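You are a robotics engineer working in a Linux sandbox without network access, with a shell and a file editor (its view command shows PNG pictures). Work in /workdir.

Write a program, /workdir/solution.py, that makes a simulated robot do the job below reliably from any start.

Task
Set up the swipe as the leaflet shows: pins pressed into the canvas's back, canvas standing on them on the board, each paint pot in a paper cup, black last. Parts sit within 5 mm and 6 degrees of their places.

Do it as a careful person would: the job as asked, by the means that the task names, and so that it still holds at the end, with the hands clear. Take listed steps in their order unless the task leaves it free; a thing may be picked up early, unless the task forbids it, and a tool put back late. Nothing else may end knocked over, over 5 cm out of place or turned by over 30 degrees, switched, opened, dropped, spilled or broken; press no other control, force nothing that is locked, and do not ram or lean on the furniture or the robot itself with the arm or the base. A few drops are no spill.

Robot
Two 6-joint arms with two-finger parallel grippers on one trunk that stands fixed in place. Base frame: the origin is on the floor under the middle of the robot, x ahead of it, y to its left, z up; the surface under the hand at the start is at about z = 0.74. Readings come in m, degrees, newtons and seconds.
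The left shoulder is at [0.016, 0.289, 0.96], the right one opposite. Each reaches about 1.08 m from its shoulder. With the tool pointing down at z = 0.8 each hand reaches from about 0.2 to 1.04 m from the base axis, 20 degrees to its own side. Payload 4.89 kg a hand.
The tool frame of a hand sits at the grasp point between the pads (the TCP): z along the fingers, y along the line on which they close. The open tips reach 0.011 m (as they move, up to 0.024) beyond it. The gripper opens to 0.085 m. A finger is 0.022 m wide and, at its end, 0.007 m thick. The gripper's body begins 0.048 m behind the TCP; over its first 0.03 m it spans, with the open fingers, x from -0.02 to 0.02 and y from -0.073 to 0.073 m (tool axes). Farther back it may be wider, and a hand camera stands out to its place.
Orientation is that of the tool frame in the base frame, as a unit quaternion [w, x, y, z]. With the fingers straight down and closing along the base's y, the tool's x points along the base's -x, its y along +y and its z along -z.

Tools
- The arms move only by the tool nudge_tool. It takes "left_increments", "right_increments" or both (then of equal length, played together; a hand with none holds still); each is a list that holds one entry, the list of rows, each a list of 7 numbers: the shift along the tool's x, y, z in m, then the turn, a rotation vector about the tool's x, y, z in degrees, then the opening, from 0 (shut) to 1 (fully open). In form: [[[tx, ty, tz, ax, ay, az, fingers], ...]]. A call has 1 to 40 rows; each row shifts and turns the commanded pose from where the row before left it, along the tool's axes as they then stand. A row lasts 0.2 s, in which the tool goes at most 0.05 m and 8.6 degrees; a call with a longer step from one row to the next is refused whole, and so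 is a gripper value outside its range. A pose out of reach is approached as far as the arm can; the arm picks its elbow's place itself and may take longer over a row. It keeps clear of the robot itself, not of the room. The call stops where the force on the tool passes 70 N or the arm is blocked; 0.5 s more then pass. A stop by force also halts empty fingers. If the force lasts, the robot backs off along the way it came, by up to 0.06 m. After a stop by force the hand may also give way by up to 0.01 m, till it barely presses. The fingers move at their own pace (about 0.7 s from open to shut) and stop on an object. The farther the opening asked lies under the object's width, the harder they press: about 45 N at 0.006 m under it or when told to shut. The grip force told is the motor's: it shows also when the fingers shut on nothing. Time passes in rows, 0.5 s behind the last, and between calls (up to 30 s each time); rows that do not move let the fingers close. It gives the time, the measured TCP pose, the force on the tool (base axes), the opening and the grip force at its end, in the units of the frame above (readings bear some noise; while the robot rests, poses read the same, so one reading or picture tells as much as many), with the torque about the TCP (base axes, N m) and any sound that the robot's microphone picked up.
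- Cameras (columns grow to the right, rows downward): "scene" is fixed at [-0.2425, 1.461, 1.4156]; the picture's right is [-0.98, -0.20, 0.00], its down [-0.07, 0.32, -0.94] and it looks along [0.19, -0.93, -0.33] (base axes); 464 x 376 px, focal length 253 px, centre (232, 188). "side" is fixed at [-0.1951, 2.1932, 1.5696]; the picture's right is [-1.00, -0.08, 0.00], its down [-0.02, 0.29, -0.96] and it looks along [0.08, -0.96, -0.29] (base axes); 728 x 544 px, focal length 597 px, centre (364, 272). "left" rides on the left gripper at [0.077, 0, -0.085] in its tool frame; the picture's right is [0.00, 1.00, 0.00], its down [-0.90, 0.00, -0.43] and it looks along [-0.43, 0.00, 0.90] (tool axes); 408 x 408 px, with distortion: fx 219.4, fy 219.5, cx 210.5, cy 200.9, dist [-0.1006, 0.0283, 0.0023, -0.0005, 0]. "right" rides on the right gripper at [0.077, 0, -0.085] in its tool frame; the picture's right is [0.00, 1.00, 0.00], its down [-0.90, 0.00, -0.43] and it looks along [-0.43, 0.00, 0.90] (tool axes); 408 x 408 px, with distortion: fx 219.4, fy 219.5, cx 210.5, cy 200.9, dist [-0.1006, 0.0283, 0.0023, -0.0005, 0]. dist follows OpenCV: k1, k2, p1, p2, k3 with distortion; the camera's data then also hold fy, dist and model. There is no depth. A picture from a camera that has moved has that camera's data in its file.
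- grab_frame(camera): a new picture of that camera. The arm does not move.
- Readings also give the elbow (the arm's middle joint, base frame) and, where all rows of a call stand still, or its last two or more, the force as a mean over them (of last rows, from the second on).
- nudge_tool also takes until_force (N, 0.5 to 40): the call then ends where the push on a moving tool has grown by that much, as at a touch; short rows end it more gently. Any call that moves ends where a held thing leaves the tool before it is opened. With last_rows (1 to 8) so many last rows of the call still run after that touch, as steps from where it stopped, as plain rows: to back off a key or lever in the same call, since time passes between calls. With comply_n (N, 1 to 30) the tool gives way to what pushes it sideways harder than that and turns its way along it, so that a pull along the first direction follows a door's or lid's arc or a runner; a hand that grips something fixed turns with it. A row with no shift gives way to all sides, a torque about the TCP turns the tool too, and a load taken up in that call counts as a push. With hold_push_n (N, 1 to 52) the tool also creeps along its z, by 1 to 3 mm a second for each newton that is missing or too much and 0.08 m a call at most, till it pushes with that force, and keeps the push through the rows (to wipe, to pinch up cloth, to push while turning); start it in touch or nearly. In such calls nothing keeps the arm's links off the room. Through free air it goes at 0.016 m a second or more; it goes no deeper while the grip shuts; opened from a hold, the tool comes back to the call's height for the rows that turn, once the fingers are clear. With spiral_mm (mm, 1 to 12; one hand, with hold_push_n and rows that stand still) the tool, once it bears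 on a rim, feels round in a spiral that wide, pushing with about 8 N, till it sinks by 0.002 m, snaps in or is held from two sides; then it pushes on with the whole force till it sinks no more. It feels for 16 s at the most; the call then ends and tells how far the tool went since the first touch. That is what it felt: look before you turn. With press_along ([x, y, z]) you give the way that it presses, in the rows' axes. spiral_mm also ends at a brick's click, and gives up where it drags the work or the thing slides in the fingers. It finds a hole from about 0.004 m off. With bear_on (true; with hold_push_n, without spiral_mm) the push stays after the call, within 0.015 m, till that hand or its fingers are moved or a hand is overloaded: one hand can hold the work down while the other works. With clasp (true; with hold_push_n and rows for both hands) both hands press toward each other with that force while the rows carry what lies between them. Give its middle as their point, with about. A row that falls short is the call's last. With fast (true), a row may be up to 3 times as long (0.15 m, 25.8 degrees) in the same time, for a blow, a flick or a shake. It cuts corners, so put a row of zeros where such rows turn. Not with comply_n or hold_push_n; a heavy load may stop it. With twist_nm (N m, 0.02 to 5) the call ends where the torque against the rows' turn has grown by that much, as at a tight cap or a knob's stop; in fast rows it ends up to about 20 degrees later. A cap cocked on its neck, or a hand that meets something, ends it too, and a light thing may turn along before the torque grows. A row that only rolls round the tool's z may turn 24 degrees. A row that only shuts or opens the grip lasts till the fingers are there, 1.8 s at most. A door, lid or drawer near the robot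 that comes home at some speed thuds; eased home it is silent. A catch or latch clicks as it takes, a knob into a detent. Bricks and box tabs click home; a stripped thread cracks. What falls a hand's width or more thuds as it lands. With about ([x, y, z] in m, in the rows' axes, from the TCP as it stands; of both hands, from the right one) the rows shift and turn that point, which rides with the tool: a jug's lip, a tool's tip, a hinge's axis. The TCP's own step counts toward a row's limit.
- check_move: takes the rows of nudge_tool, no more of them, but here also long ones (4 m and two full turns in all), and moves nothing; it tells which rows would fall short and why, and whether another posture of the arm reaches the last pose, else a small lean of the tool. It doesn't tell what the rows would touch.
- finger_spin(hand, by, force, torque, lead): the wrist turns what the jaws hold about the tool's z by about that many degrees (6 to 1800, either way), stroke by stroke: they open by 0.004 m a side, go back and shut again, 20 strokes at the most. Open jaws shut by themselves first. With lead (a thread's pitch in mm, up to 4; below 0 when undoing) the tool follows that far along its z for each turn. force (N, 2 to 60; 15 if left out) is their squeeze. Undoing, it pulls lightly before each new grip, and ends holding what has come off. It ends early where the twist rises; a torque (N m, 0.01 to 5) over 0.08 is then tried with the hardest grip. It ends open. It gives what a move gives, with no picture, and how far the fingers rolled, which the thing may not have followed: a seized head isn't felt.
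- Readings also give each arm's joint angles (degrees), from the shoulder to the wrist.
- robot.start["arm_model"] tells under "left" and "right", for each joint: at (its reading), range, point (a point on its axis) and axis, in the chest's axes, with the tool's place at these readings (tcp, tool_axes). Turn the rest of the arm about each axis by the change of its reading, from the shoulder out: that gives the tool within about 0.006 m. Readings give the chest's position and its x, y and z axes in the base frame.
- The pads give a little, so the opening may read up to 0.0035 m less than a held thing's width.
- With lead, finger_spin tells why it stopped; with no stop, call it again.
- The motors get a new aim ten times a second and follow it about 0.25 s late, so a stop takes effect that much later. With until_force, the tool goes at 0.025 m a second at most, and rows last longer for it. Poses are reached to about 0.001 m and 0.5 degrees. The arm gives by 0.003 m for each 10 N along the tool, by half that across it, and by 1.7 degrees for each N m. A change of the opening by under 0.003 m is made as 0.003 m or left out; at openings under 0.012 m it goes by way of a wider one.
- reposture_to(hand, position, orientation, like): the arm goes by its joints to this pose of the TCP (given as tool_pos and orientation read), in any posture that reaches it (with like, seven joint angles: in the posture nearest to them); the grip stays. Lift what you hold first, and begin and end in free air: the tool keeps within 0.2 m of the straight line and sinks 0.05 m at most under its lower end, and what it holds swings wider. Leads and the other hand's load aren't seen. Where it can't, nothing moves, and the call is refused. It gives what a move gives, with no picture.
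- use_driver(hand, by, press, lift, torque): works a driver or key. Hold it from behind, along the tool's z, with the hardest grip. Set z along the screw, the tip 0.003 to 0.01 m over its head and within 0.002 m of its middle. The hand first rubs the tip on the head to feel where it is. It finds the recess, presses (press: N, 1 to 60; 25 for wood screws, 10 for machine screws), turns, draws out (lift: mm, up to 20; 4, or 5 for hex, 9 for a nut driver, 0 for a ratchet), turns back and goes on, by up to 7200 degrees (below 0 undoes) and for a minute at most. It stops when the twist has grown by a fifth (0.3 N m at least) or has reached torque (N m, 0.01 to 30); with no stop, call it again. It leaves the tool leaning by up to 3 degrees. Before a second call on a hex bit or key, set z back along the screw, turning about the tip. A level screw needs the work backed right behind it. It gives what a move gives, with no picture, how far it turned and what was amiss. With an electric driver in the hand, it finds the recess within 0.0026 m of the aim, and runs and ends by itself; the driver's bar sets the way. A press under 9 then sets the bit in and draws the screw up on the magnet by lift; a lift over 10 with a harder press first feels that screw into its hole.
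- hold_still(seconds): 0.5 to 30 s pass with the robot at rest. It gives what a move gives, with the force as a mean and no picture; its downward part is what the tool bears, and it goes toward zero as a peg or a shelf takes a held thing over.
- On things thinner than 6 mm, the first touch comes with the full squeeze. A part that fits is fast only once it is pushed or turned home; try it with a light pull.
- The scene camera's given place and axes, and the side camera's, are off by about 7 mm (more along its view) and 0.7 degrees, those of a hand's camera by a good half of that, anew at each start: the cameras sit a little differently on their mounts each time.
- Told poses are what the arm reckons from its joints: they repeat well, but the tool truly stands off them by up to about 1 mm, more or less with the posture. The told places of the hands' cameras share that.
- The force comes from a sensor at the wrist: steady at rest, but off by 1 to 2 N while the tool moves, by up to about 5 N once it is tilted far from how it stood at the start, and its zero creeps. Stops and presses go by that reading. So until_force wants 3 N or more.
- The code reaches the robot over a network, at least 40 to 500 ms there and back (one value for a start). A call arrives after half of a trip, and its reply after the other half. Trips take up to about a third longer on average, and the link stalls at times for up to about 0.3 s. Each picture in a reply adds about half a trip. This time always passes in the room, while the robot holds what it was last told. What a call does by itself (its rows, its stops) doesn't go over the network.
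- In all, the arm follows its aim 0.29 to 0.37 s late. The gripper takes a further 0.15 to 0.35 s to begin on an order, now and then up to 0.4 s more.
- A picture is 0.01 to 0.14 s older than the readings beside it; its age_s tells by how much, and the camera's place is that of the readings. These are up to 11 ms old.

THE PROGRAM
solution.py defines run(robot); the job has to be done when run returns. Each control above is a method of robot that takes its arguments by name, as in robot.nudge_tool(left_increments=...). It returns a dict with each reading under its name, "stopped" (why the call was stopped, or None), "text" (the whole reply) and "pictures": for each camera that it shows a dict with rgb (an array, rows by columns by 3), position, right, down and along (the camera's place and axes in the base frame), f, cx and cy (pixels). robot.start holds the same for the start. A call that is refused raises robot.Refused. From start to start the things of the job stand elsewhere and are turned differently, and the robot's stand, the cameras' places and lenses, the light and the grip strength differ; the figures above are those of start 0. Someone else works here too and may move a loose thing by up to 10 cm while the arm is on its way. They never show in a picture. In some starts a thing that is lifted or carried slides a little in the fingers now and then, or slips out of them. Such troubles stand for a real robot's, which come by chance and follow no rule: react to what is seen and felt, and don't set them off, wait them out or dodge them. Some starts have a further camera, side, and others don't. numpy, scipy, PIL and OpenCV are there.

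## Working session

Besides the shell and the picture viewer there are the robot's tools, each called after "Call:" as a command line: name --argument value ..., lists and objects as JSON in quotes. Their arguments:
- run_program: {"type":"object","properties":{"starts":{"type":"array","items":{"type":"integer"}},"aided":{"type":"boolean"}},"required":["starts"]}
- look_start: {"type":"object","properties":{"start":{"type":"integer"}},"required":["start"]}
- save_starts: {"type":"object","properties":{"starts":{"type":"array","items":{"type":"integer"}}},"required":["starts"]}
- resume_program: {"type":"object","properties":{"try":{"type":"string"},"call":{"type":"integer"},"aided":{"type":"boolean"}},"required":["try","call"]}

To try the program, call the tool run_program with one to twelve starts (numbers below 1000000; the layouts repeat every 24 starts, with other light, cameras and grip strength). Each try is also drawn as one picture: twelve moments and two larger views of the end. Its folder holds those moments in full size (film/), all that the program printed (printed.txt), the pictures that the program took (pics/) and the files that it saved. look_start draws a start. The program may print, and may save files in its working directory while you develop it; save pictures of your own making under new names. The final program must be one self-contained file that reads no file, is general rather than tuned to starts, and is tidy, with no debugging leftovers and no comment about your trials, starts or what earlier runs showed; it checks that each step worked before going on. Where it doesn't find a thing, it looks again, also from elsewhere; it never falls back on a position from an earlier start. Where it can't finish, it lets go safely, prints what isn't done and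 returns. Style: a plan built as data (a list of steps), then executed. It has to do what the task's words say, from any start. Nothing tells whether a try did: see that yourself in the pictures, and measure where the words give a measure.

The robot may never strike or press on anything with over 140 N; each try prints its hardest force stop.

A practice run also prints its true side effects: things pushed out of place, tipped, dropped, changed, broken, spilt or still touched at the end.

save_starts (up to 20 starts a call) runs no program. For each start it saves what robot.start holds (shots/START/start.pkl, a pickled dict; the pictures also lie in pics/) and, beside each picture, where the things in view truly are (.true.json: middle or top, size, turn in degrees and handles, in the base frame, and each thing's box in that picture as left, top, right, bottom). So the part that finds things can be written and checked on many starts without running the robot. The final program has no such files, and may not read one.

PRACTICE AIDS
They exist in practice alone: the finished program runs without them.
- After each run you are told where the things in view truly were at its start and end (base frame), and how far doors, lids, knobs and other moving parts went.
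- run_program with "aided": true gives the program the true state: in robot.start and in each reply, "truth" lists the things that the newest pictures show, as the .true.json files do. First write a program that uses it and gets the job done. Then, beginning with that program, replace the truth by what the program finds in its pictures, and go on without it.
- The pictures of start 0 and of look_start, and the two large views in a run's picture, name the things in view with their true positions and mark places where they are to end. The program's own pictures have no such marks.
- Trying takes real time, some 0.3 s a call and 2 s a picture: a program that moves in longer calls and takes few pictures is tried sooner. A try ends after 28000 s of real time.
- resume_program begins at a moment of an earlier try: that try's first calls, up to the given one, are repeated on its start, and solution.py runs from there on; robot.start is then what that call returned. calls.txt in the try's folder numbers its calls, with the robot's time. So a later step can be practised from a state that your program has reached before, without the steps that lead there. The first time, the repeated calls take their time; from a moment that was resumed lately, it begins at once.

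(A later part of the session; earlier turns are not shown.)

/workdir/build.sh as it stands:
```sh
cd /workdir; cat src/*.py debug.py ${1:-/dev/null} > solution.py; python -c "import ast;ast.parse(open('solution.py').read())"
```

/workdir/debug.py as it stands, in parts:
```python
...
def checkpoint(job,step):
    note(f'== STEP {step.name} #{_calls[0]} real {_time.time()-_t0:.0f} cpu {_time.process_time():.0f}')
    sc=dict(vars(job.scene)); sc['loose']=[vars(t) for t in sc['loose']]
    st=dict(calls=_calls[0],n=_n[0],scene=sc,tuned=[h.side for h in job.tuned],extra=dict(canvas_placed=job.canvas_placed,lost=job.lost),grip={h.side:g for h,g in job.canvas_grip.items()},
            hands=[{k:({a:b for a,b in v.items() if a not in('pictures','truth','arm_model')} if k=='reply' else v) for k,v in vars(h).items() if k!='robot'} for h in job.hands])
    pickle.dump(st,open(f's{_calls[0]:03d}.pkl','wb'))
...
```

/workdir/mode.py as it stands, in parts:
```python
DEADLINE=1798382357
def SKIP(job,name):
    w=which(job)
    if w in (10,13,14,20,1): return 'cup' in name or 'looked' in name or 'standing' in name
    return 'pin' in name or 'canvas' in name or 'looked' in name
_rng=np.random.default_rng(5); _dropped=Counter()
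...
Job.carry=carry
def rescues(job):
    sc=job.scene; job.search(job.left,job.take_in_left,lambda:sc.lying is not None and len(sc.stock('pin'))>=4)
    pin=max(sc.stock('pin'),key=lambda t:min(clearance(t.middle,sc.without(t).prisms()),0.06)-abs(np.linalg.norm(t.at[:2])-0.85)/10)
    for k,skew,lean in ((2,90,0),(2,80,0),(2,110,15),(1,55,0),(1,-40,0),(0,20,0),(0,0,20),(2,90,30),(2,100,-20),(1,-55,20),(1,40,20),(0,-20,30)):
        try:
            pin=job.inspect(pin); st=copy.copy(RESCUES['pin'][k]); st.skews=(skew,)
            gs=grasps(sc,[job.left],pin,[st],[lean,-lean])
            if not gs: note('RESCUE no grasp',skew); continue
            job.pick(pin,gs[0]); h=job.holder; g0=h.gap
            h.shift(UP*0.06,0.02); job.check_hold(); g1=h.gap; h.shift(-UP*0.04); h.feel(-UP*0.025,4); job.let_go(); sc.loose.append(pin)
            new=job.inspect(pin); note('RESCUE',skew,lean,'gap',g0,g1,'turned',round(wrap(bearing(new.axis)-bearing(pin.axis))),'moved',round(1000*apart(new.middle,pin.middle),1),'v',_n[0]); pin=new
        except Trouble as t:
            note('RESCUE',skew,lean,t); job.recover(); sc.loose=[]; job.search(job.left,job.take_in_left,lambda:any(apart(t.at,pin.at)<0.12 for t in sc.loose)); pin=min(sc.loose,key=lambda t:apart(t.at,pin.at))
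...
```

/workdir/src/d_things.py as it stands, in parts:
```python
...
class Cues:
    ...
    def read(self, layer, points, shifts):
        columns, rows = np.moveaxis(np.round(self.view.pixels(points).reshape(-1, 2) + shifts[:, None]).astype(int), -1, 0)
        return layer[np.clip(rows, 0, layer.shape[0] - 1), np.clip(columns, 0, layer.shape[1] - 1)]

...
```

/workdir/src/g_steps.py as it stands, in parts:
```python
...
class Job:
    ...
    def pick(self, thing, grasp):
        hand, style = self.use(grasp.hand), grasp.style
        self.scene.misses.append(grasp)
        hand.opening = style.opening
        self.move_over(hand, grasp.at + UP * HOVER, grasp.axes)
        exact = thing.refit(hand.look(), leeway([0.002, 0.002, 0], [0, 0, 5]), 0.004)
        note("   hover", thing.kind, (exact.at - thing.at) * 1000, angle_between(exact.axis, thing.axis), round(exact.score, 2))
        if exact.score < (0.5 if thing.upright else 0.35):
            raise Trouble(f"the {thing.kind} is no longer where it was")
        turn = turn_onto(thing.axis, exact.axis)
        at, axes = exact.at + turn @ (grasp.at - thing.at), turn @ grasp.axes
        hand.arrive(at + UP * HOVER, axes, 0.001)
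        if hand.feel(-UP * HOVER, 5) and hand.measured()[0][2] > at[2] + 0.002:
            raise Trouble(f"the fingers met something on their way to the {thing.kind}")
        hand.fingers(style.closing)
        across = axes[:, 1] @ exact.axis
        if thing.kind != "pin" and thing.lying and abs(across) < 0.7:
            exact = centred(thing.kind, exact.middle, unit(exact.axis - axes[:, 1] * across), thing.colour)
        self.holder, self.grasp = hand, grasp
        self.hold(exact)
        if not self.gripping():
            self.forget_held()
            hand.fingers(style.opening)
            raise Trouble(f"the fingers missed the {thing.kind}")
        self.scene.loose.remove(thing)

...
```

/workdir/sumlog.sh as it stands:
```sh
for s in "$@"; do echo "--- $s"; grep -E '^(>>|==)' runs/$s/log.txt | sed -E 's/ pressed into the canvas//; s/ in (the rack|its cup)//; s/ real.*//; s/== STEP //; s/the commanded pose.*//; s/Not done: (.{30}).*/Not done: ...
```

Call:
run_program --starts '[1,10,13,14,20,17,18,21,22]' --aided true

```text
start 1: the program ran to its end; ended at 510 s after 199 calls; force stops 0; side effects: none; picture: runs/020_start1/film.png
truly, at the start (base frame, m): narrow canvas middle [0.912, 0.281, 0.751], turned 1.0 degrees; small paper cup middle [0.714, -0.229, 0.768], turned 6.0 degrees; green paint pot middle [1.036, -0.112, 0.778], turned 39.0 degrees; small paper cup middle [0.726, -0.312, 0.768], turned 7.0 degrees; magenta paint pot middle [1.031, -0.314, 0.778], turned -4.0 degrees; small paper cup middle [0.798, -0.425, 0.768], turned 97.0 degrees; teal paint pot middle [0.901, -0.229, 0.778], turned 2.0 degrees; small paper cup middle [0.799, -0.224, 0.768], turned -1.0 degrees; violet paint pot middle [0.917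, -0.432, 0.778], turned 38.0 degrees; small paper cup middle [0.862, -0.314, 0.768], turned 15.0 degrees; black paint pot middle [0.943, -0.315, 0.778], turned 5.0 degrees; blue push pin middle [0.695, 0.217, 0.752], turned -163.0 degrees; blue push pin middle [0.688, 0.384, 0.752], turned -139.0 degrees; blue push pin middle [0.895, 0.472, 0.752], turned -107.0 degrees; blue push pin middle [1.062, 0.419, 0.752], turned 52.0 degrees; pouring board middle [0.846, 0.01, 0.757], turned -90.0 degrees
truly, at the end (base frame, m): narrow canvas middle [0.912, 0.281, 0.751], turned 1.0 degrees; small paper cup middle [0.714, -0.229, 0.768], turned 6.0 degrees; green paint pot middle [1.036, -0.112, 0.778], turned 39.0 degrees; small paper cup middle [0.726, -0.312, 0.768], turned 7.0 degrees; magenta paint pot middle [1.031, -0.314, 0.778], turned -4.0 degrees; small paper cup middle [0.798, -0.425, 0.768], turned 97.0 degrees; teal paint pot middle [0.901, -0.229, 0.778], turned 2.0 degrees; small paper cup middle [0.799, -0.224, 0.768], turned -1.0 degrees; violet paint pot middle [0.917, -0.432, 0.778], turned 38.0 degrees; small paper cup middle [0.862, -0.314, 0.768], turned 15.0 degrees; black paint pot middle [0.943, -0.315, 0.778], turned 5.0 degrees; blue push pin middle [0.692, 0.382, 0.752], turned -157.0 degrees; blue push pin middle [1.062, 0.419, 0.752], turned 52.0 degrees; pin block middle [0.847, 0.4, 0.75], turned -90.0 degrees
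Not done:

start 10: the program ran to its end; ended at 277 s after 101 calls; force stops 0; side effects: none; picture: runs/020_start10/film.png
truly, at the start (base frame, m): narrow canvas middle [0.882, 0.228, 0.751], turned -1.0 degrees; small paper cup middle [0.648, -0.271, 0.768], turned 1.0 degrees; green paint pot middle [0.979, -0.248, 0.778], turned -1.0 degrees; small paper cup middle [0.64, -0.374, 0.768], turned 1.0 degrees; magenta paint pot middle [0.966, -0.402, 0.778], turned -4.0 degrees; small paper cup middle [0.812, -0.452, 0.768], turned 19.0 degrees; teal paint pot middle [0.893, -0.26, 0.778], turned 2.0 degrees; small paper cup middle [0.771, -0.268, 0.768], turned 7.0 degrees; violet paint pot middle [0.842, -0.548, 0.778], turned -174.0 degrees; small paper cup middle [0.734, -0.361, 0.768], turned 59.0 degrees; black paint pot middle [0.866, -0.364, 0.778], turned 8.0 degrees; blue push pin middle [0.82, 0.472, 0.752], turned -42.0 degrees; blue push pin middle [0.676, 0.368, 0.752], turned 121.0 degrees; blue push pin middle [0.931, 0.298, 0.752], turned 118.0 degrees; blue push pin middle [1.048, 0.33, 0.752], turned 53.0 degrees; pin block middle [0.839, 0.35, 0.75], turned -82.0 degrees
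truly, at the end (base frame, m): narrow canvas middle [0.884, 0.227, 0.751], turned -1.0 degrees; small paper cup middle [0.648, -0.271, 0.768], turned 1.0 degrees; green paint pot middle [0.979, -0.248, 0.778], turned -1.0 degrees; small paper cup middle [0.64, -0.374, 0.768], turned 1.0 degrees; magenta paint pot middle [0.966, -0.402, 0.778], turned -4.0 degrees; small paper cup middle [0.812, -0.452, 0.768], turned 19.0 degrees; teal paint pot middle [0.893, -0.26, 0.778], turned 2.0 degrees; small paper cup middle [0.771, -0.268, 0.768], turned 7.0 degrees; violet paint pot middle [0.842, -0.548, 0.778], turned -174.0 degrees; small paper cup middle [0.734, -0.361, 0.768], turned 59.0 degrees; black paint pot middle [0.866, -0.364, 0.778], turned 8.0 degrees; blue push pin middle [1.023, 0.262, 0.771], turned 130.0 degrees; blue push pin middle [0.745, 0.192, 0.771], turned -108.0 degrees; blue push pin middle [0.746, 0.266, 0.771], turned 163.0 degrees; blue push pin middle [1.022, 0.188, 0.771], turned -158.0 degrees
The swipe is set up.

start 13: the program ran to its end; ended at 323 s after 115 calls; force stops 0; side effects: none; picture: runs/020_start13/film.png
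truly, at the start (base frame, m): narrow canvas middle [0.825, 0.108, 0.751], turned 2.0 degrees; small paper cup middle [0.726, -0.377, 0.768], turned 23.0 degrees; green paint pot middle [1.045, -0.383, 0.778], turned -14.0 degrees; small paper cup middle [0.71, -0.474, 0.768], turned -4.0 degrees; magenta paint pot middle [0.98, -0.578, 0.778], turned 65.0 degrees; small paper cup middle [0.787, -0.562, 0.768], turned 12.0 degrees; teal paint pot middle [0.93, -0.396, 0.778], turned 0.0 degrees; small paper cup middle [0.833, -0.37, 0.768], turned 2.0 degrees; violet paint pot middle [0.761, -0.649, 0.778], turned 5.0 degrees; small paper cup middle [0.823, -0.447, 0.768], turned 3.0 degrees; black paint pot middle [0.982, -0.476, 0.778], turned 93.0 degrees; blue push pin middle [0.72, 0.343, 0.752], turned 114.0 degrees; blue push pin middle [0.975, 0.341, 0.752], turned 138.0 degrees; blue push pin middle [1.0, 0.275, 0.752], turned 90.0 degrees; blue push pin middle [0.82, 0.208, 0.752], turned 77.0 degrees; pin block middle [0.847, 0.25, 0.75], turned -90.0 degrees
truly, at the end (base frame, m): narrow canvas middle [0.827, 0.108, 0.751], turned 2.0 degrees; small paper cup middle [0.726, -0.377, 0.768], turned 23.0 degrees; green paint pot middle [1.045, -0.383, 0.778], turned -14.0 degrees; small paper cup middle [0.71, -0.474, 0.768], turned -4.0 degrees; magenta paint pot middle [0.98, -0.578, 0.778], turned 65.0 degrees; small paper cup middle [0.787, -0.562, 0.768], turned 12.0 degrees; teal paint pot middle [0.93, -0.396, 0.778], turned 0.0 degrees; small paper cup middle [0.833, -0.37, 0.768], turned 2.0 degrees; violet paint pot middle [0.761, -0.649, 0.778], turned 5.0 degrees; small paper cup middle [0.823, -0.447, 0.768], turned 3.0 degrees; black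 paint pot middle [0.982, -0.476, 0.778], turned 93.0 degrees; blue push pin middle [0.964, 0.149, 0.771], turned -134.0 degrees; blue push pin middle [0.967, 0.075, 0.771], turned 147.0 degrees; blue push pin middle [0.69, 0.066, 0.771], turned 173.0 degrees; blue push pin middle [0.688, 0.14, 0.771], turned -178.0 degrees
The swipe is set up.

start 14: the program ran to its end; ended at 336 s after 127 calls; force stops 0; side effects: none; picture: runs/020_start14/film.png
truly, at the start (base frame, m): narrow canvas middle [0.783, 0.32, 0.751], turned 2.0 degrees; small paper cup middle [0.684, -0.198, 0.768], turned -3.0 degrees; green paint pot middle [0.961, -0.177, 0.778], turned 14.0 degrees; small paper cup middle [0.646, -0.281, 0.768], turned 8.0 degrees; magenta paint pot middle [0.936, -0.321, 0.778], turned 25.0 degrees; small paper cup middle [0.658, -0.395, 0.768], turned 21.0 degrees; teal paint pot middle [0.979, -0.029, 0.778], turned -47.0 degrees; small paper cup middle [0.784, -0.166, 0.768], turned 10.0 degrees; violet paint pot middle [0.816, -0.38, 0.778], turned -72.0 degrees; small paper cup middle [0.758, -0.278, 0.768], turned 2.0 degrees; black paint pot middle [0.869, -0.2, 0.778], turned 14.0 degrees; blue push pin middle [0.631, 0.125, 0.752], turned 157.0 degrees; blue push pin middle [0.82, 0.405, 0.752], turned -141.0 degrees; blue push pin middle [0.883, 0.573, 0.752], turned 70.0 degrees; blue push pin middle [0.888, 0.458, 0.757], turned -37.0 degrees; pin block middle [0.785, 0.455, 0.75], turned -89.0 degrees
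truly, at the end (base frame, m): narrow canvas middle [0.784, 0.319, 0.751], turned 2.0 degrees; small paper cup middle [0.684, -0.198, 0.768], turned -3.0 degrees; green paint pot middle [0.961, -0.177, 0.778], turned 14.0 degrees; small paper cup middle [0.646, -0.281, 0.768], turned 8.0 degrees; magenta paint pot middle [0.936, -0.321, 0.778], turned 25.0 degrees; small paper cup middle [0.658, -0.395, 0.768], turned 21.0 degrees; teal paint pot middle [0.979, -0.029, 0.778], turned -47.0 degrees; small paper cup middle [0.784, -0.166, 0.768], turned 10.0 degrees; violet paint pot middle [0.816, -0.38, 0.778], turned -72.0 degrees; small paper cup middle [0.758, -0.278, 0.768], turned 2.0 degrees; black paint pot middle [0.869, -0.2, 0.778], turned 14.0 degrees; blue push pin middle [0.921, 0.362, 0.771], turned -174.0 degrees; blue push pin middle [0.924, 0.288, 0.771], turned -172.0 degrees; blue push pin middle [0.647, 0.276, 0.771], turned -78.0 degrees; blue push pin middle [0.644, 0.35, 0.771], turned -55.0 degrees; pin block middle [0.785, 0.455, 0.75], turned -89.0 degrees
The swipe is set up.

start 20: the program crashed; ended at 88 s after 33 calls; force stops 0; side effects: none; picture: runs/020_start20/film.png
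truly, at the start (base frame, m): narrow canvas middle [0.843, 0.265, 0.751], turned 0.0 degrees; small paper cup middle [0.718, -0.22, 0.768], turned 13.0 degrees; green paint pot middle [1.008, -0.157, 0.778], turned 15.0 degrees; small paper cup middle [0.728, -0.323, 0.768], turned 27.0 degrees; magenta paint pot middle [0.928, -0.439, 0.778], turned 133.0 degrees; small paper cup middle [0.821, -0.422, 0.768], turned -17.0 degrees; teal paint pot middle [0.965, -0.246, 0.778], turned 7.0 degrees; small paper cup middle [0.845, -0.249, 0.768], turned -3.0 degrees; violet paint pot middle [0.738, -0.489, 0.778], turned -96.0 degrees; small paper cup middle [0.82, -0.334, 0.768], turned 16.0 degrees; black paint pot middle [0.958, -0.348, 0.778], turned 3.0 degrees; blue push pin middle [0.814, 0.361, 0.77], turned -76.0 degrees; blue push pin middle [0.755, 0.495, 0.752], turned -147.0 degrees; blue push pin middle [1.078, 0.267, 0.752], turned 85.0 degrees; blue push pin middle [1.074, 0.389, 0.752], turned 171.0 degrees; pin block middle [0.855, 0.387, 0.75], turned -90.0 degrees
truly, at the end (base frame, m): narrow canvas middle [0.843, 0.265, 0.751], turned 0.0 degrees; small paper cup middle [0.718, -0.22, 0.768], turned 13.0 degrees; green paint pot middle [1.008, -0.157, 0.778], turned 15.0 degrees; small paper cup middle [0.728, -0.323, 0.768], turned 27.0 degrees; magenta paint pot middle [0.928, -0.439, 0.778], turned 133.0 degrees; small paper cup middle [0.821, -0.422, 0.768], turned -17.0 degrees; teal paint pot middle [0.965, -0.246, 0.778], turned 7.0 degrees; small paper cup middle [0.845, -0.249, 0.768], turned -3.0 degrees; violet paint pot middle [0.738, -0.489, 0.778], turned -96.0 degrees; small paper cup middle [0.82, -0.334, 0.768], turned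 16.0 degrees; black paint pot middle [0.958, -0.348, 0.778], turned 3.0 degrees; blue push pin middle [0.814, 0.34, 0.752], turned 19.0 degrees; blue push pin middle [0.755, 0.495, 0.752], turned -147.0 degrees; blue push pin middle [1.078, 0.267, 0.752], turned 85.0 degrees; blue push pin middle [1.074, 0.389, 0.752], turned 171.0 degrees; pin block middle [0.855, 0.387, 0.75], turned -90.0 degrees
Traceback (most recent call last):
  File "solution.py", line 1993, in run
    try: _run(robot)
         ~~~~^^^^^^^
  File "solution.py", line 1914, in run
    checkpoint(job, step)
    ~~~~~~~~~~^^^^^^^^^^^
  File "solution.py", line 1972, in checkpoint
    pickle.dump(st,open(f's{_calls[0]:03d}.pkl','wb'))
    ~~~~~~~~~~~^^^^^^^^^^^^^^^^^^^^^^^^^^^^^^^^^^^^^^^
_pickle.PicklingError: Can't pickle <class '<run_path>.Grasp'>: import of module '<run_path>' failed

start 17: the program crashed; ended at 85 s after 30 calls; force stops 0; side effects: none; picture: runs/020_start17/film.png
truly, at the start (base frame, m): narrow canvas middle [0.793, 0.322, 0.751], turned 7.0 degrees; small paper cup middle [0.643, -0.173, 0.768], turned -2.0 degrees; green paint pot middle [0.946, -0.189, 0.778], turned -152.0 degrees; small paper cup middle [0.666, -0.278, 0.768], turned -11.0 degrees; magenta paint pot middle [1.112, -0.276, 0.778], turned -163.0 degrees; small paper cup middle [0.705, -0.364, 0.768], turned -24.0 degrees; teal paint pot middle [0.849, -0.203, 0.778], turned 0.0 degrees; small paper cup middle [0.74, -0.179, 0.768], turned -18.0 degrees; violet paint pot middle [0.801, -0.376, 0.778], turned -160.0 degrees; small paper cup middle [0.747, -0.263, 0.768], turned -2.0 degrees; black paint pot middle [0.863, -0.284, 0.778], turned 0.0 degrees; blue push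 pin middle [0.97, 0.46, 0.752], turned 140.0 degrees; blue push pin middle [0.944, 0.193, 0.752], turned 107.0 degrees; blue push pin middle [0.903, 0.433, 0.752], turned 21.0 degrees; pin block middle [0.797, 0.45, 0.75], turned -90.0 degrees; pouring board middle [0.796, 0.06, 0.757], turned -90.0 degrees
truly, at the end (base frame, m): narrow canvas middle [0.793, 0.322, 0.751], turned 7.0 degrees; small paper cup middle [0.643, -0.173, 0.768], turned -2.0 degrees; green paint pot middle [0.946, -0.189, 0.778], turned -152.0 degrees; small paper cup middle [0.633, -0.324, 0.768], turned -12.0 degrees; magenta paint pot middle [1.112, -0.276, 0.778], turned -163.0 degrees; small paper cup middle [0.705, -0.364, 0.768], turned -24.0 degrees; teal paint pot middle [0.849, -0.203, 0.778], turned 0.0 degrees; small paper cup middle [0.74, -0.179, 0.768], turned -18.0 degrees; violet paint pot middle [0.801, -0.376, 0.778], turned -160.0 degrees; small paper cup middle [0.747, -0.263, 0.768], turned -2.0 degrees; black paint pot middle [0.863, -0.284, 0.778], turned 0.0 degrees; blue push pin middle [0.97, 0.46, 0.752], turned 140.0 degrees; blue push pin middle [0.944, 0.193, 0.752], turned 107.0 degrees; blue push pin middle [0.903, 0.433, 0.752], turned 21.0 degrees; blue push pin middle [0.893, 0.522, 0.752], turned 54.0 degrees; pouring board middle [0.796, 0.06, 0.757], turned -90.0 degrees
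Traceback (most recent call last):
  File "solution.py", line 1993, in run
    try: _run(robot)
         ~~~~^^^^^^^
  File "solution.py", line 1914, in run
    checkpoint(job, step)
    ~~~~~~~~~~^^^^^^^^^^^
  File "solution.py", line 1972, in checkpoint
    pickle.dump(st,open(f's{_calls[0]:03d}.pkl','wb'))
    ~~~~~~~~~~~^^^^^^^^^^^^^^^^^^^^^^^^^^^^^^^^^^^^^^^
_pickle.PicklingError: Can't pickle <class '<run_path>.Grasp'>: import of module '<run_path>' failed

start 18: the program crashed; ended at 93 s after 36 calls; force stops 0; side effects: none; picture: runs/020_start18/film.png
truly, at the start (base frame, m): narrow canvas middle [0.872, 0.206, 0.751], turned -2.0 degrees; small paper cup middle [0.701, -0.299, 0.768], turned -19.0 degrees; green paint pot middle [1.0, -0.296, 0.778], turned 81.0 degrees; small paper cup middle [0.717, -0.379, 0.768], turned 2.0 degrees; magenta paint pot middle [1.126, -0.409, 0.778], turned -26.0 degrees; small paper cup middle [0.73, -0.503, 0.768], turned 1.0 degrees; teal paint pot middle [0.91, -0.274, 0.778], turned -3.0 degrees; small paper cup middle [0.786, -0.264, 0.768], turned 3.0 degrees; violet paint pot middle [0.847, -0.534, 0.778], turned -139.0 degrees; small paper cup middle [0.796, -0.384, 0.768], turned 9.0 degrees; black paint pot middle [0.905, -0.357, 0.778], turned -5.0 degrees; blue push pin middle [0.696, 0.397, 0.752], turned 157.0 degrees; blue push pin middle [0.919, 0.401, 0.752], turned 40.0 degrees; blue push pin middle [0.858, 0.304, 0.752], turned 42.0 degrees; blue push pin middle [1.068, 0.301, 0.752], turned 53.0 degrees
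truly, at the end (base frame, m): narrow canvas middle [0.872, 0.206, 0.751], turned -2.0 degrees; small paper cup middle [0.701, -0.299, 0.768], turned -19.0 degrees; green paint pot middle [1.0, -0.296, 0.778], turned 81.0 degrees; small paper cup middle [0.717, -0.379, 0.768], turned 2.0 degrees; magenta paint pot middle [1.126, -0.409, 0.778], turned -26.0 degrees; small paper cup middle [0.73, -0.504, 0.768], turned -5.0 degrees; teal paint pot middle [0.91, -0.274, 0.778], turned -3.0 degrees; small paper cup middle [0.786, -0.264, 0.768], turned 3.0 degrees; violet paint pot middle [0.847, -0.534, 0.778], turned -139.0 degrees; small paper cup middle [0.796, -0.384, 0.768], turned 9.0 degrees; black paint pot middle [0.905, -0.357, 0.778], turned -5.0 degrees; blue push pin middle [0.696, 0.397, 0.752], turned 157.0 degrees; blue push pin middle [0.919, 0.401, 0.752], turned 40.0 degrees; blue push pin middle [0.858, 0.304, 0.752], turned 42.0 degrees; blue push pin middle [1.068, 0.301, 0.752], turned 53.0 degrees; pouring board middle [0.846, -0.04, 0.757], turned -90.0 degrees
Traceback (most recent call last):
  File "solution.py", line 1993, in run
    try: _run(robot)
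         ~~~~^^^^^^^
  File "solution.py", line 1914, in run
    checkpoint(job, step)
    ~~~~~~~~~~^^^^^^^^^^^
  File "solution.py", line 1972, in checkpoint
    pickle.dump(st,open(f's{_calls[0]:03d}.pkl','wb'))
    ~~~~~~~~~~~^^^^^^^^^^^^^^^^^^^^^^^^^^^^^^^^^^^^^^^
_pickle.PicklingError: Can't pickle <class '<run_path>.Grasp'>: import of module '<run_path>' failed

start 21: the program crashed; ended at 128 s after 51 calls; force stops 0; side effects: none; picture: runs/020_start21/film.png
truly, at the start (base frame, m): narrow canvas middle [0.784, 0.27, 0.751], turned 1.0 degrees; small paper cup middle [0.679, -0.243, 0.768], turned 13.0 degrees; green paint pot middle [0.957, -0.244, 0.778], turned 85.0 degrees; small paper cup middle [0.665, -0.322, 0.768], turned 7.0 degrees; magenta paint pot middle [1.031, -0.373, 0.778], turned 122.0 degrees; small paper cup middle [0.821, -0.448, 0.768], turned -1.0 degrees; teal paint pot middle [0.865, -0.236, 0.778], turned -130.0 degrees; small paper cup middle [0.77, -0.227, 0.768], turned 16.0 degrees; violet paint pot middle [0.907, -0.502, 0.778], turned -180.0 degrees; small paper cup middle [0.768, -0.313, 0.768], turned 15.0 degrees; black paint pot middle [0.854, -0.353, 0.778], turned -20.0 degrees; blue push pin middle [0.729, 0.49, 0.752], turned 167.0 degrees; blue push pin middle [0.63, 0.096, 0.752], turned 130.0 degrees; blue push pin middle [0.843, 0.351, 0.752], turned -116.0 degrees; blue push pin middle [0.893, 0.51, 0.752], turned 157.0 degrees
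truly, at the end (base frame, m): narrow canvas middle [0.784, 0.27, 0.751], turned 1.0 degrees; small paper cup middle [0.679, -0.243, 0.768], turned 13.0 degrees; green paint pot middle [0.957, -0.244, 0.778], turned 85.0 degrees; small paper cup middle [0.664, -0.32, 0.768], turned -5.0 degrees; magenta paint pot middle [1.031, -0.373, 0.778], turned 122.0 degrees; small paper cup middle [0.821, -0.448, 0.768], turned -1.0 degrees; teal paint pot middle [0.865, -0.236, 0.778], turned -130.0 degrees; small paper cup middle [0.77, -0.227, 0.768], turned 16.0 degrees; violet paint pot middle [0.907, -0.502, 0.778], turned -180.0 degrees; small paper cup middle [0.864, 0.146, 0.78], turned 94.0 degrees; black paint pot middle [0.854, -0.353, 0.778], turned -20.0 degrees; blue push pin middle [0.729, 0.49, 0.752], turned 167.0 degrees; blue push pin middle [0.63, 0.096, 0.752], turned 130.0 degrees; blue push pin middle [0.843, 0.351, 0.752], turned -116.0 degrees; blue push pin middle [0.893, 0.51, 0.752], turned 157.0 degrees; pouring board middle [0.795, 0.01, 0.757], turned -90.0 degrees
Traceback (most recent call last):
  File "solution.py", line 1993, in run
    try: _run(robot)
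         ~~~~^^^^^^^
  File "solution.py", line 1914, in run
    checkpoint(job, step)
    ~~~~~~~~~~^^^^^^^^^^^
  File "solution.py", line 1972, in checkpoint
    pickle.dump(st,open(f's{_calls[0]:03d}.pkl','wb'))
    ~~~~~~~~~~~^^^^^^^^^^^^^^^^^^^^^^^^^^^^^^^^^^^^^^^
_pickle.PicklingError: Can't pickle <class '<run_path>.Grasp'>: import of module '<run_path>' failed

start 22: the program crashed; ended at 94 s after 35 calls; force stops 0; side effects: none; picture: runs/020_start22/film.png
truly, at the start (base frame, m): narrow canvas middle [0.832, 0.236, 0.751], turned -6.0 degrees; small paper cup middle [0.674, -0.269, 0.768], turned 28.0 degrees; green paint pot middle [0.96, -0.277, 0.778], turned 28.0 degrees; small paper cup middle [0.659, -0.387, 0.768], turned 2.0 degrees; magenta paint pot middle [1.092, -0.376, 0.778], turned 21.0 degrees; small paper cup middle [0.722, -0.466, 0.768], turned -4.0 degrees; teal paint pot middle [0.854, -0.297, 0.778], turned -170.0 degrees; small paper cup middle [0.769, -0.269, 0.768], turned -15.0 degrees; violet paint pot middle [0.7, -0.55, 0.778], turned 64.0 degrees; small paper cup middle [0.769, -0.365, 0.768], turned -19.0 degrees; black paint pot middle [0.866, -0.39, 0.778], turned -21.0 degrees; blue push pin middle [0.637, 0.024, 0.752], turned -143.0 degrees; blue push pin middle [0.952, 0.019, 0.752], turned 171.0 degrees; blue push pin middle [0.979, 0.127, 0.752], turned 144.0 degrees; pouring board middle [0.796, -0.04, 0.757], turned -90.0 degrees; pin block middle [0.812, 0.389, 0.75], turned -67.0 degrees
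truly, at the end (base frame, m): narrow canvas middle [0.832, 0.236, 0.751], turned -6.0 degrees; small paper cup middle [0.674, -0.269, 0.768], turned 28.0 degrees; green paint pot middle [0.96, -0.277, 0.778], turned 28.0 degrees; small paper cup middle [0.659, -0.387, 0.768], turned 2.0 degrees; magenta paint pot middle [1.092, -0.376, 0.778], turned 21.0 degrees; small paper cup middle [0.649, -0.49, 0.768], turned -9.0 degrees; teal paint pot middle [0.854, -0.297, 0.778], turned -170.0 degrees; small paper cup middle [0.769, -0.269, 0.768], turned -15.0 degrees; violet paint pot middle [0.7, -0.55, 0.778], turned 64.0 degrees; small paper cup middle [0.769, -0.365, 0.768], turned -19.0 degrees; black paint pot middle [0.866, -0.39, 0.778], turned -21.0 degrees; blue push pin middle [0.637, 0.024, 0.752], turned -143.0 degrees; blue push pin middle [0.91, 0.421, 0.757], turned 28.0 degrees; blue push pin middle [0.952, 0.019, 0.752], turned 171.0 degrees; blue push pin middle [0.979, 0.127, 0.752], turned 144.0 degrees; pouring board middle [0.796, -0.04, 0.757], turned -90.0 degrees
Traceback (most recent call last):
  File "solution.py", line 1993, in run
    try: _run(robot)
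         ~~~~^^^^^^^
  File "solution.py", line 1914, in run
    checkpoint(job, step)
    ~~~~~~~~~~^^^^^^^^^^^
  File "solution.py", line 1972, in checkpoint
    pickle.dump(st,open(f's{_calls[0]:03d}.pkl','wb'))
    ~~~~~~~~~~~^^^^^^^^^^^^^^^^^^^^^^^^^^^^^^^^^^^^^^^
_pickle.PicklingError: Can't pickle <class '<run_path>.Grasp'>: import of module '<run_path>' failed
```

```bash
cd /workdir && sed -i "s/sc\['loose'\]=\[vars(t) for t in sc\['loose'\]\]/sc['loose']=[vars(t) for t in sc['loose']]; sc['misses']=[]/; s/lost=job.lost)/lost=job.lost,wary=job.wary)/" debug.py; grep RESCUE runs/020_start1/log.txt; sh sumlog.sh 020_start10 020_start13 020_start14 020_start20 020_start17 020_start21; grep -hE '^      None|pressed ' runs/020_start1[034]/log.txt | cut -c1-140
```

```text
RESCUE 90 0 gap 0.044 0.044 turned 0 moved 0.4 v 15
RESCUE 80 0 gap 0.0445 0.0445 turned 1 moved 0.5 v 19
RESCUE 110 15 gap 0.044 0.044 turned -2 moved 1.7 v 23
RESCUE 55 0 gap 0.0375 0.0375 turned 0 moved 0.5 v 27
RESCUE -40 0 gap 0.0367 0.0367 turned 0 moved 0.6 v 31
RESCUE 20 0 gap 0.0199 0.0199 turned 18 moved 3.0 v 35
RESCUE 0 20 gap 0.0221 0.0221 turned 0 moved 0.2 v 39
RESCUE 90 30 gap 0.044 0.044 turned 0 moved 0.5 v 43
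RESCUE 100 -20 gap 0.0445 0.0445 turned 0 moved 1.4 v 47
RESCUE -55 20 gap 0.0372 0.0372 turned -4 moved 1.3 v 51
RESCUE 40 20 gap 0.0367 0.0367 turned 1 moved 0.6 v 55
RESCUE -20 30 gap 0.0227 0.0227 turned -17 moved 4.2 v 59
--- 020_start10
pin 1 #20 | pin 2 #39 | pin 3 #53 | pin 4 #72 | hands clear #100 [>> The swipe is set up.]
--- 020_start13
pin 1 #20 | pin 2 #41 | pin 3 #57 | pin 4 #87 | hands clear #114 [>> The swipe is set up.]
--- 020_start14
pin 1 #20 | pin 2 #52 | pin 3 #69 | pin 4 #97 | hands clear #126 [>> The swipe is set up.]
--- 020_start20
pin 1 #20 [the fingers met something on their way to the pin] | pin 1 #33
--- 020_start17
cup 1 #20 [the cup is no longer where it was] | cup 1 #30
--- 020_start21
cup 1 #20 | cup 2 #40 [the cup has slipped out] | cup 2 #51
== STEP pin 1 pressed into the canvas #20 real 95 cpu 5
   pressed True [  1.3527  -0.3164 -22.478 ] 98.2 stopped in row 3 (left hand): it sank and bears again, or is held from two sides; the comm
== STEP pin 2 pressed into the canvas #39 real 195 cpu 10
   pressed True [  0.1899   0.0717 -22.1405] 135.8 stopped in row 3 (left hand): it sank and bears again, or is held from two sides; the com
== STEP pin 3 pressed into the canvas #53 real 269 cpu 12
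   pressed True [  1.0375  -1.138  -20.6341] 183.6 stopped in row 3 (right hand): it sank and bears again, or is held from two sides; the co
== STEP pin 4 pressed into the canvas #72 real 367 cpu 13
      None (9.7, 'left', (-55, -40, 40, 55), 0, array([0.6265, 0.2527, 0.7502]), array([0.8703, 0.4848, 0.0872]))
   pressed True [  0.2056   0.4699 -23.1287] 262.6 stopped in row 3 (left hand): it sank and bears again, or is held from two sides; the com
== STEP pin 1 pressed into the canvas #20 real 112 cpu 6
   pressed True [  0.3099   0.2709 -13.9591] 108.7 stopped in row 3 (left hand): it sank and bears again, or is held from two sides; the com
== STEP pin 2 pressed into the canvas #41 real 220 cpu 10
   pressed True [  0.8504   0.0756 -14.4269] 156.0 stopped in row 3 (right hand): it sank and bears again, or is held from two sides; the co
== STEP pin 3 pressed into the canvas #57 real 309 cpu 11
      None (4.7, 'left', (0,), 20, array([0.7321, 0.3504, 0.7502]), array([-0.6839, -0.7244,  0.0872]))
   pressed True [ -0.1332   0.0167 -13.5878] 234.3 stopped in row 3 (left hand): it sank and bears again, or is held from two sides; the com
== STEP pin 4 pressed into the canvas #87 real 452 cpu 14
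      None (8.7, 'left', (70, 80, 90, 100, 110), 0, array([0.7042, 0.348 , 0.7502]), array([-0.824 , -0.5598,  0.0872]))
   pressed True [ -0.9131  -1.1724 -13.5162] 306.7 stopped in row 3 (left hand): it sank and bears again, or is held from two sides; the com
== STEP pin 1 pressed into the canvas #20 real 104 cpu 6
      None (7.1, 'left', (-55, -40, 40, 55), 0, array([0.6576, 0.5475, 0.7502]), array([-0.8925, -0.4426,  0.0872]))
   pressed True [  1.7029   0.6265 -20.948 ] 126.5 stopped in row 3 (left hand): it sank and bears again, or is held from two sides; the com
== STEP pin 2 pressed into the canvas #52 real 267 cpu 11
   pressed True [  0.0936  -0.0066 -20.4561] 170.7 stopped in row 3 (left hand): it sank and bears again, or is held from two sides; the com
== STEP pin 3 pressed into the canvas #69 real 357 cpu 12
      None (5.0, 'left', (0,), 5, array([0.9311, 0.5475, 0.7502]), array([ 0.8335, -0.5456,  0.0872]))
   pressed True [  0.0384  -0.5586 -21.1789] 241.1 stopped in row 3 (left hand): it sank and bears again, or is held from two sides; the com
== STEP pin 4 pressed into the canvas #97 real 509 cpu 15
      None (4.9, 'left', (0,), 0, array([0.9304, 0.5463, 0.7502]), array([ 0.8795, -0.4678,  0.0872]))
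   pressed True [  0.1571  -0.6919 -20.9605] 317.9 stopped in row 3 (left hand): it sank and bears again, or is held from two sides; the com
```

```bash
cd /workdir && python3 - <<'E'
s=open('src/g_steps.py').read()
s=s.replace('if thing.kind != "pin" and thing.lying and abs(across) < 0.7:','if thing.lying and abs(across) < 0.5:')
open('src/g_steps.py','w').write(s)
s=open('mode.py').read()
s=s[s.index('def SKIP'):s.index('def rescues')]
s=s.replace("    if w in (10,13,14,20,1): return 'cup' in name or 'looked' in name or 'standing' in name\n    return 'pin' in name or 'canvas' in name or 'looked' in name","    return w in (17,18,21,22) and ('pin' in name or 'canvas' in name or 'looked' in name)")
open('mode.py','w').write('DEADLINE=%d\n'%(__import__('time').time()+4500)+s)
E
sh build.sh mode.py; python3 -c "import solution"
```

```text
(no output)
```

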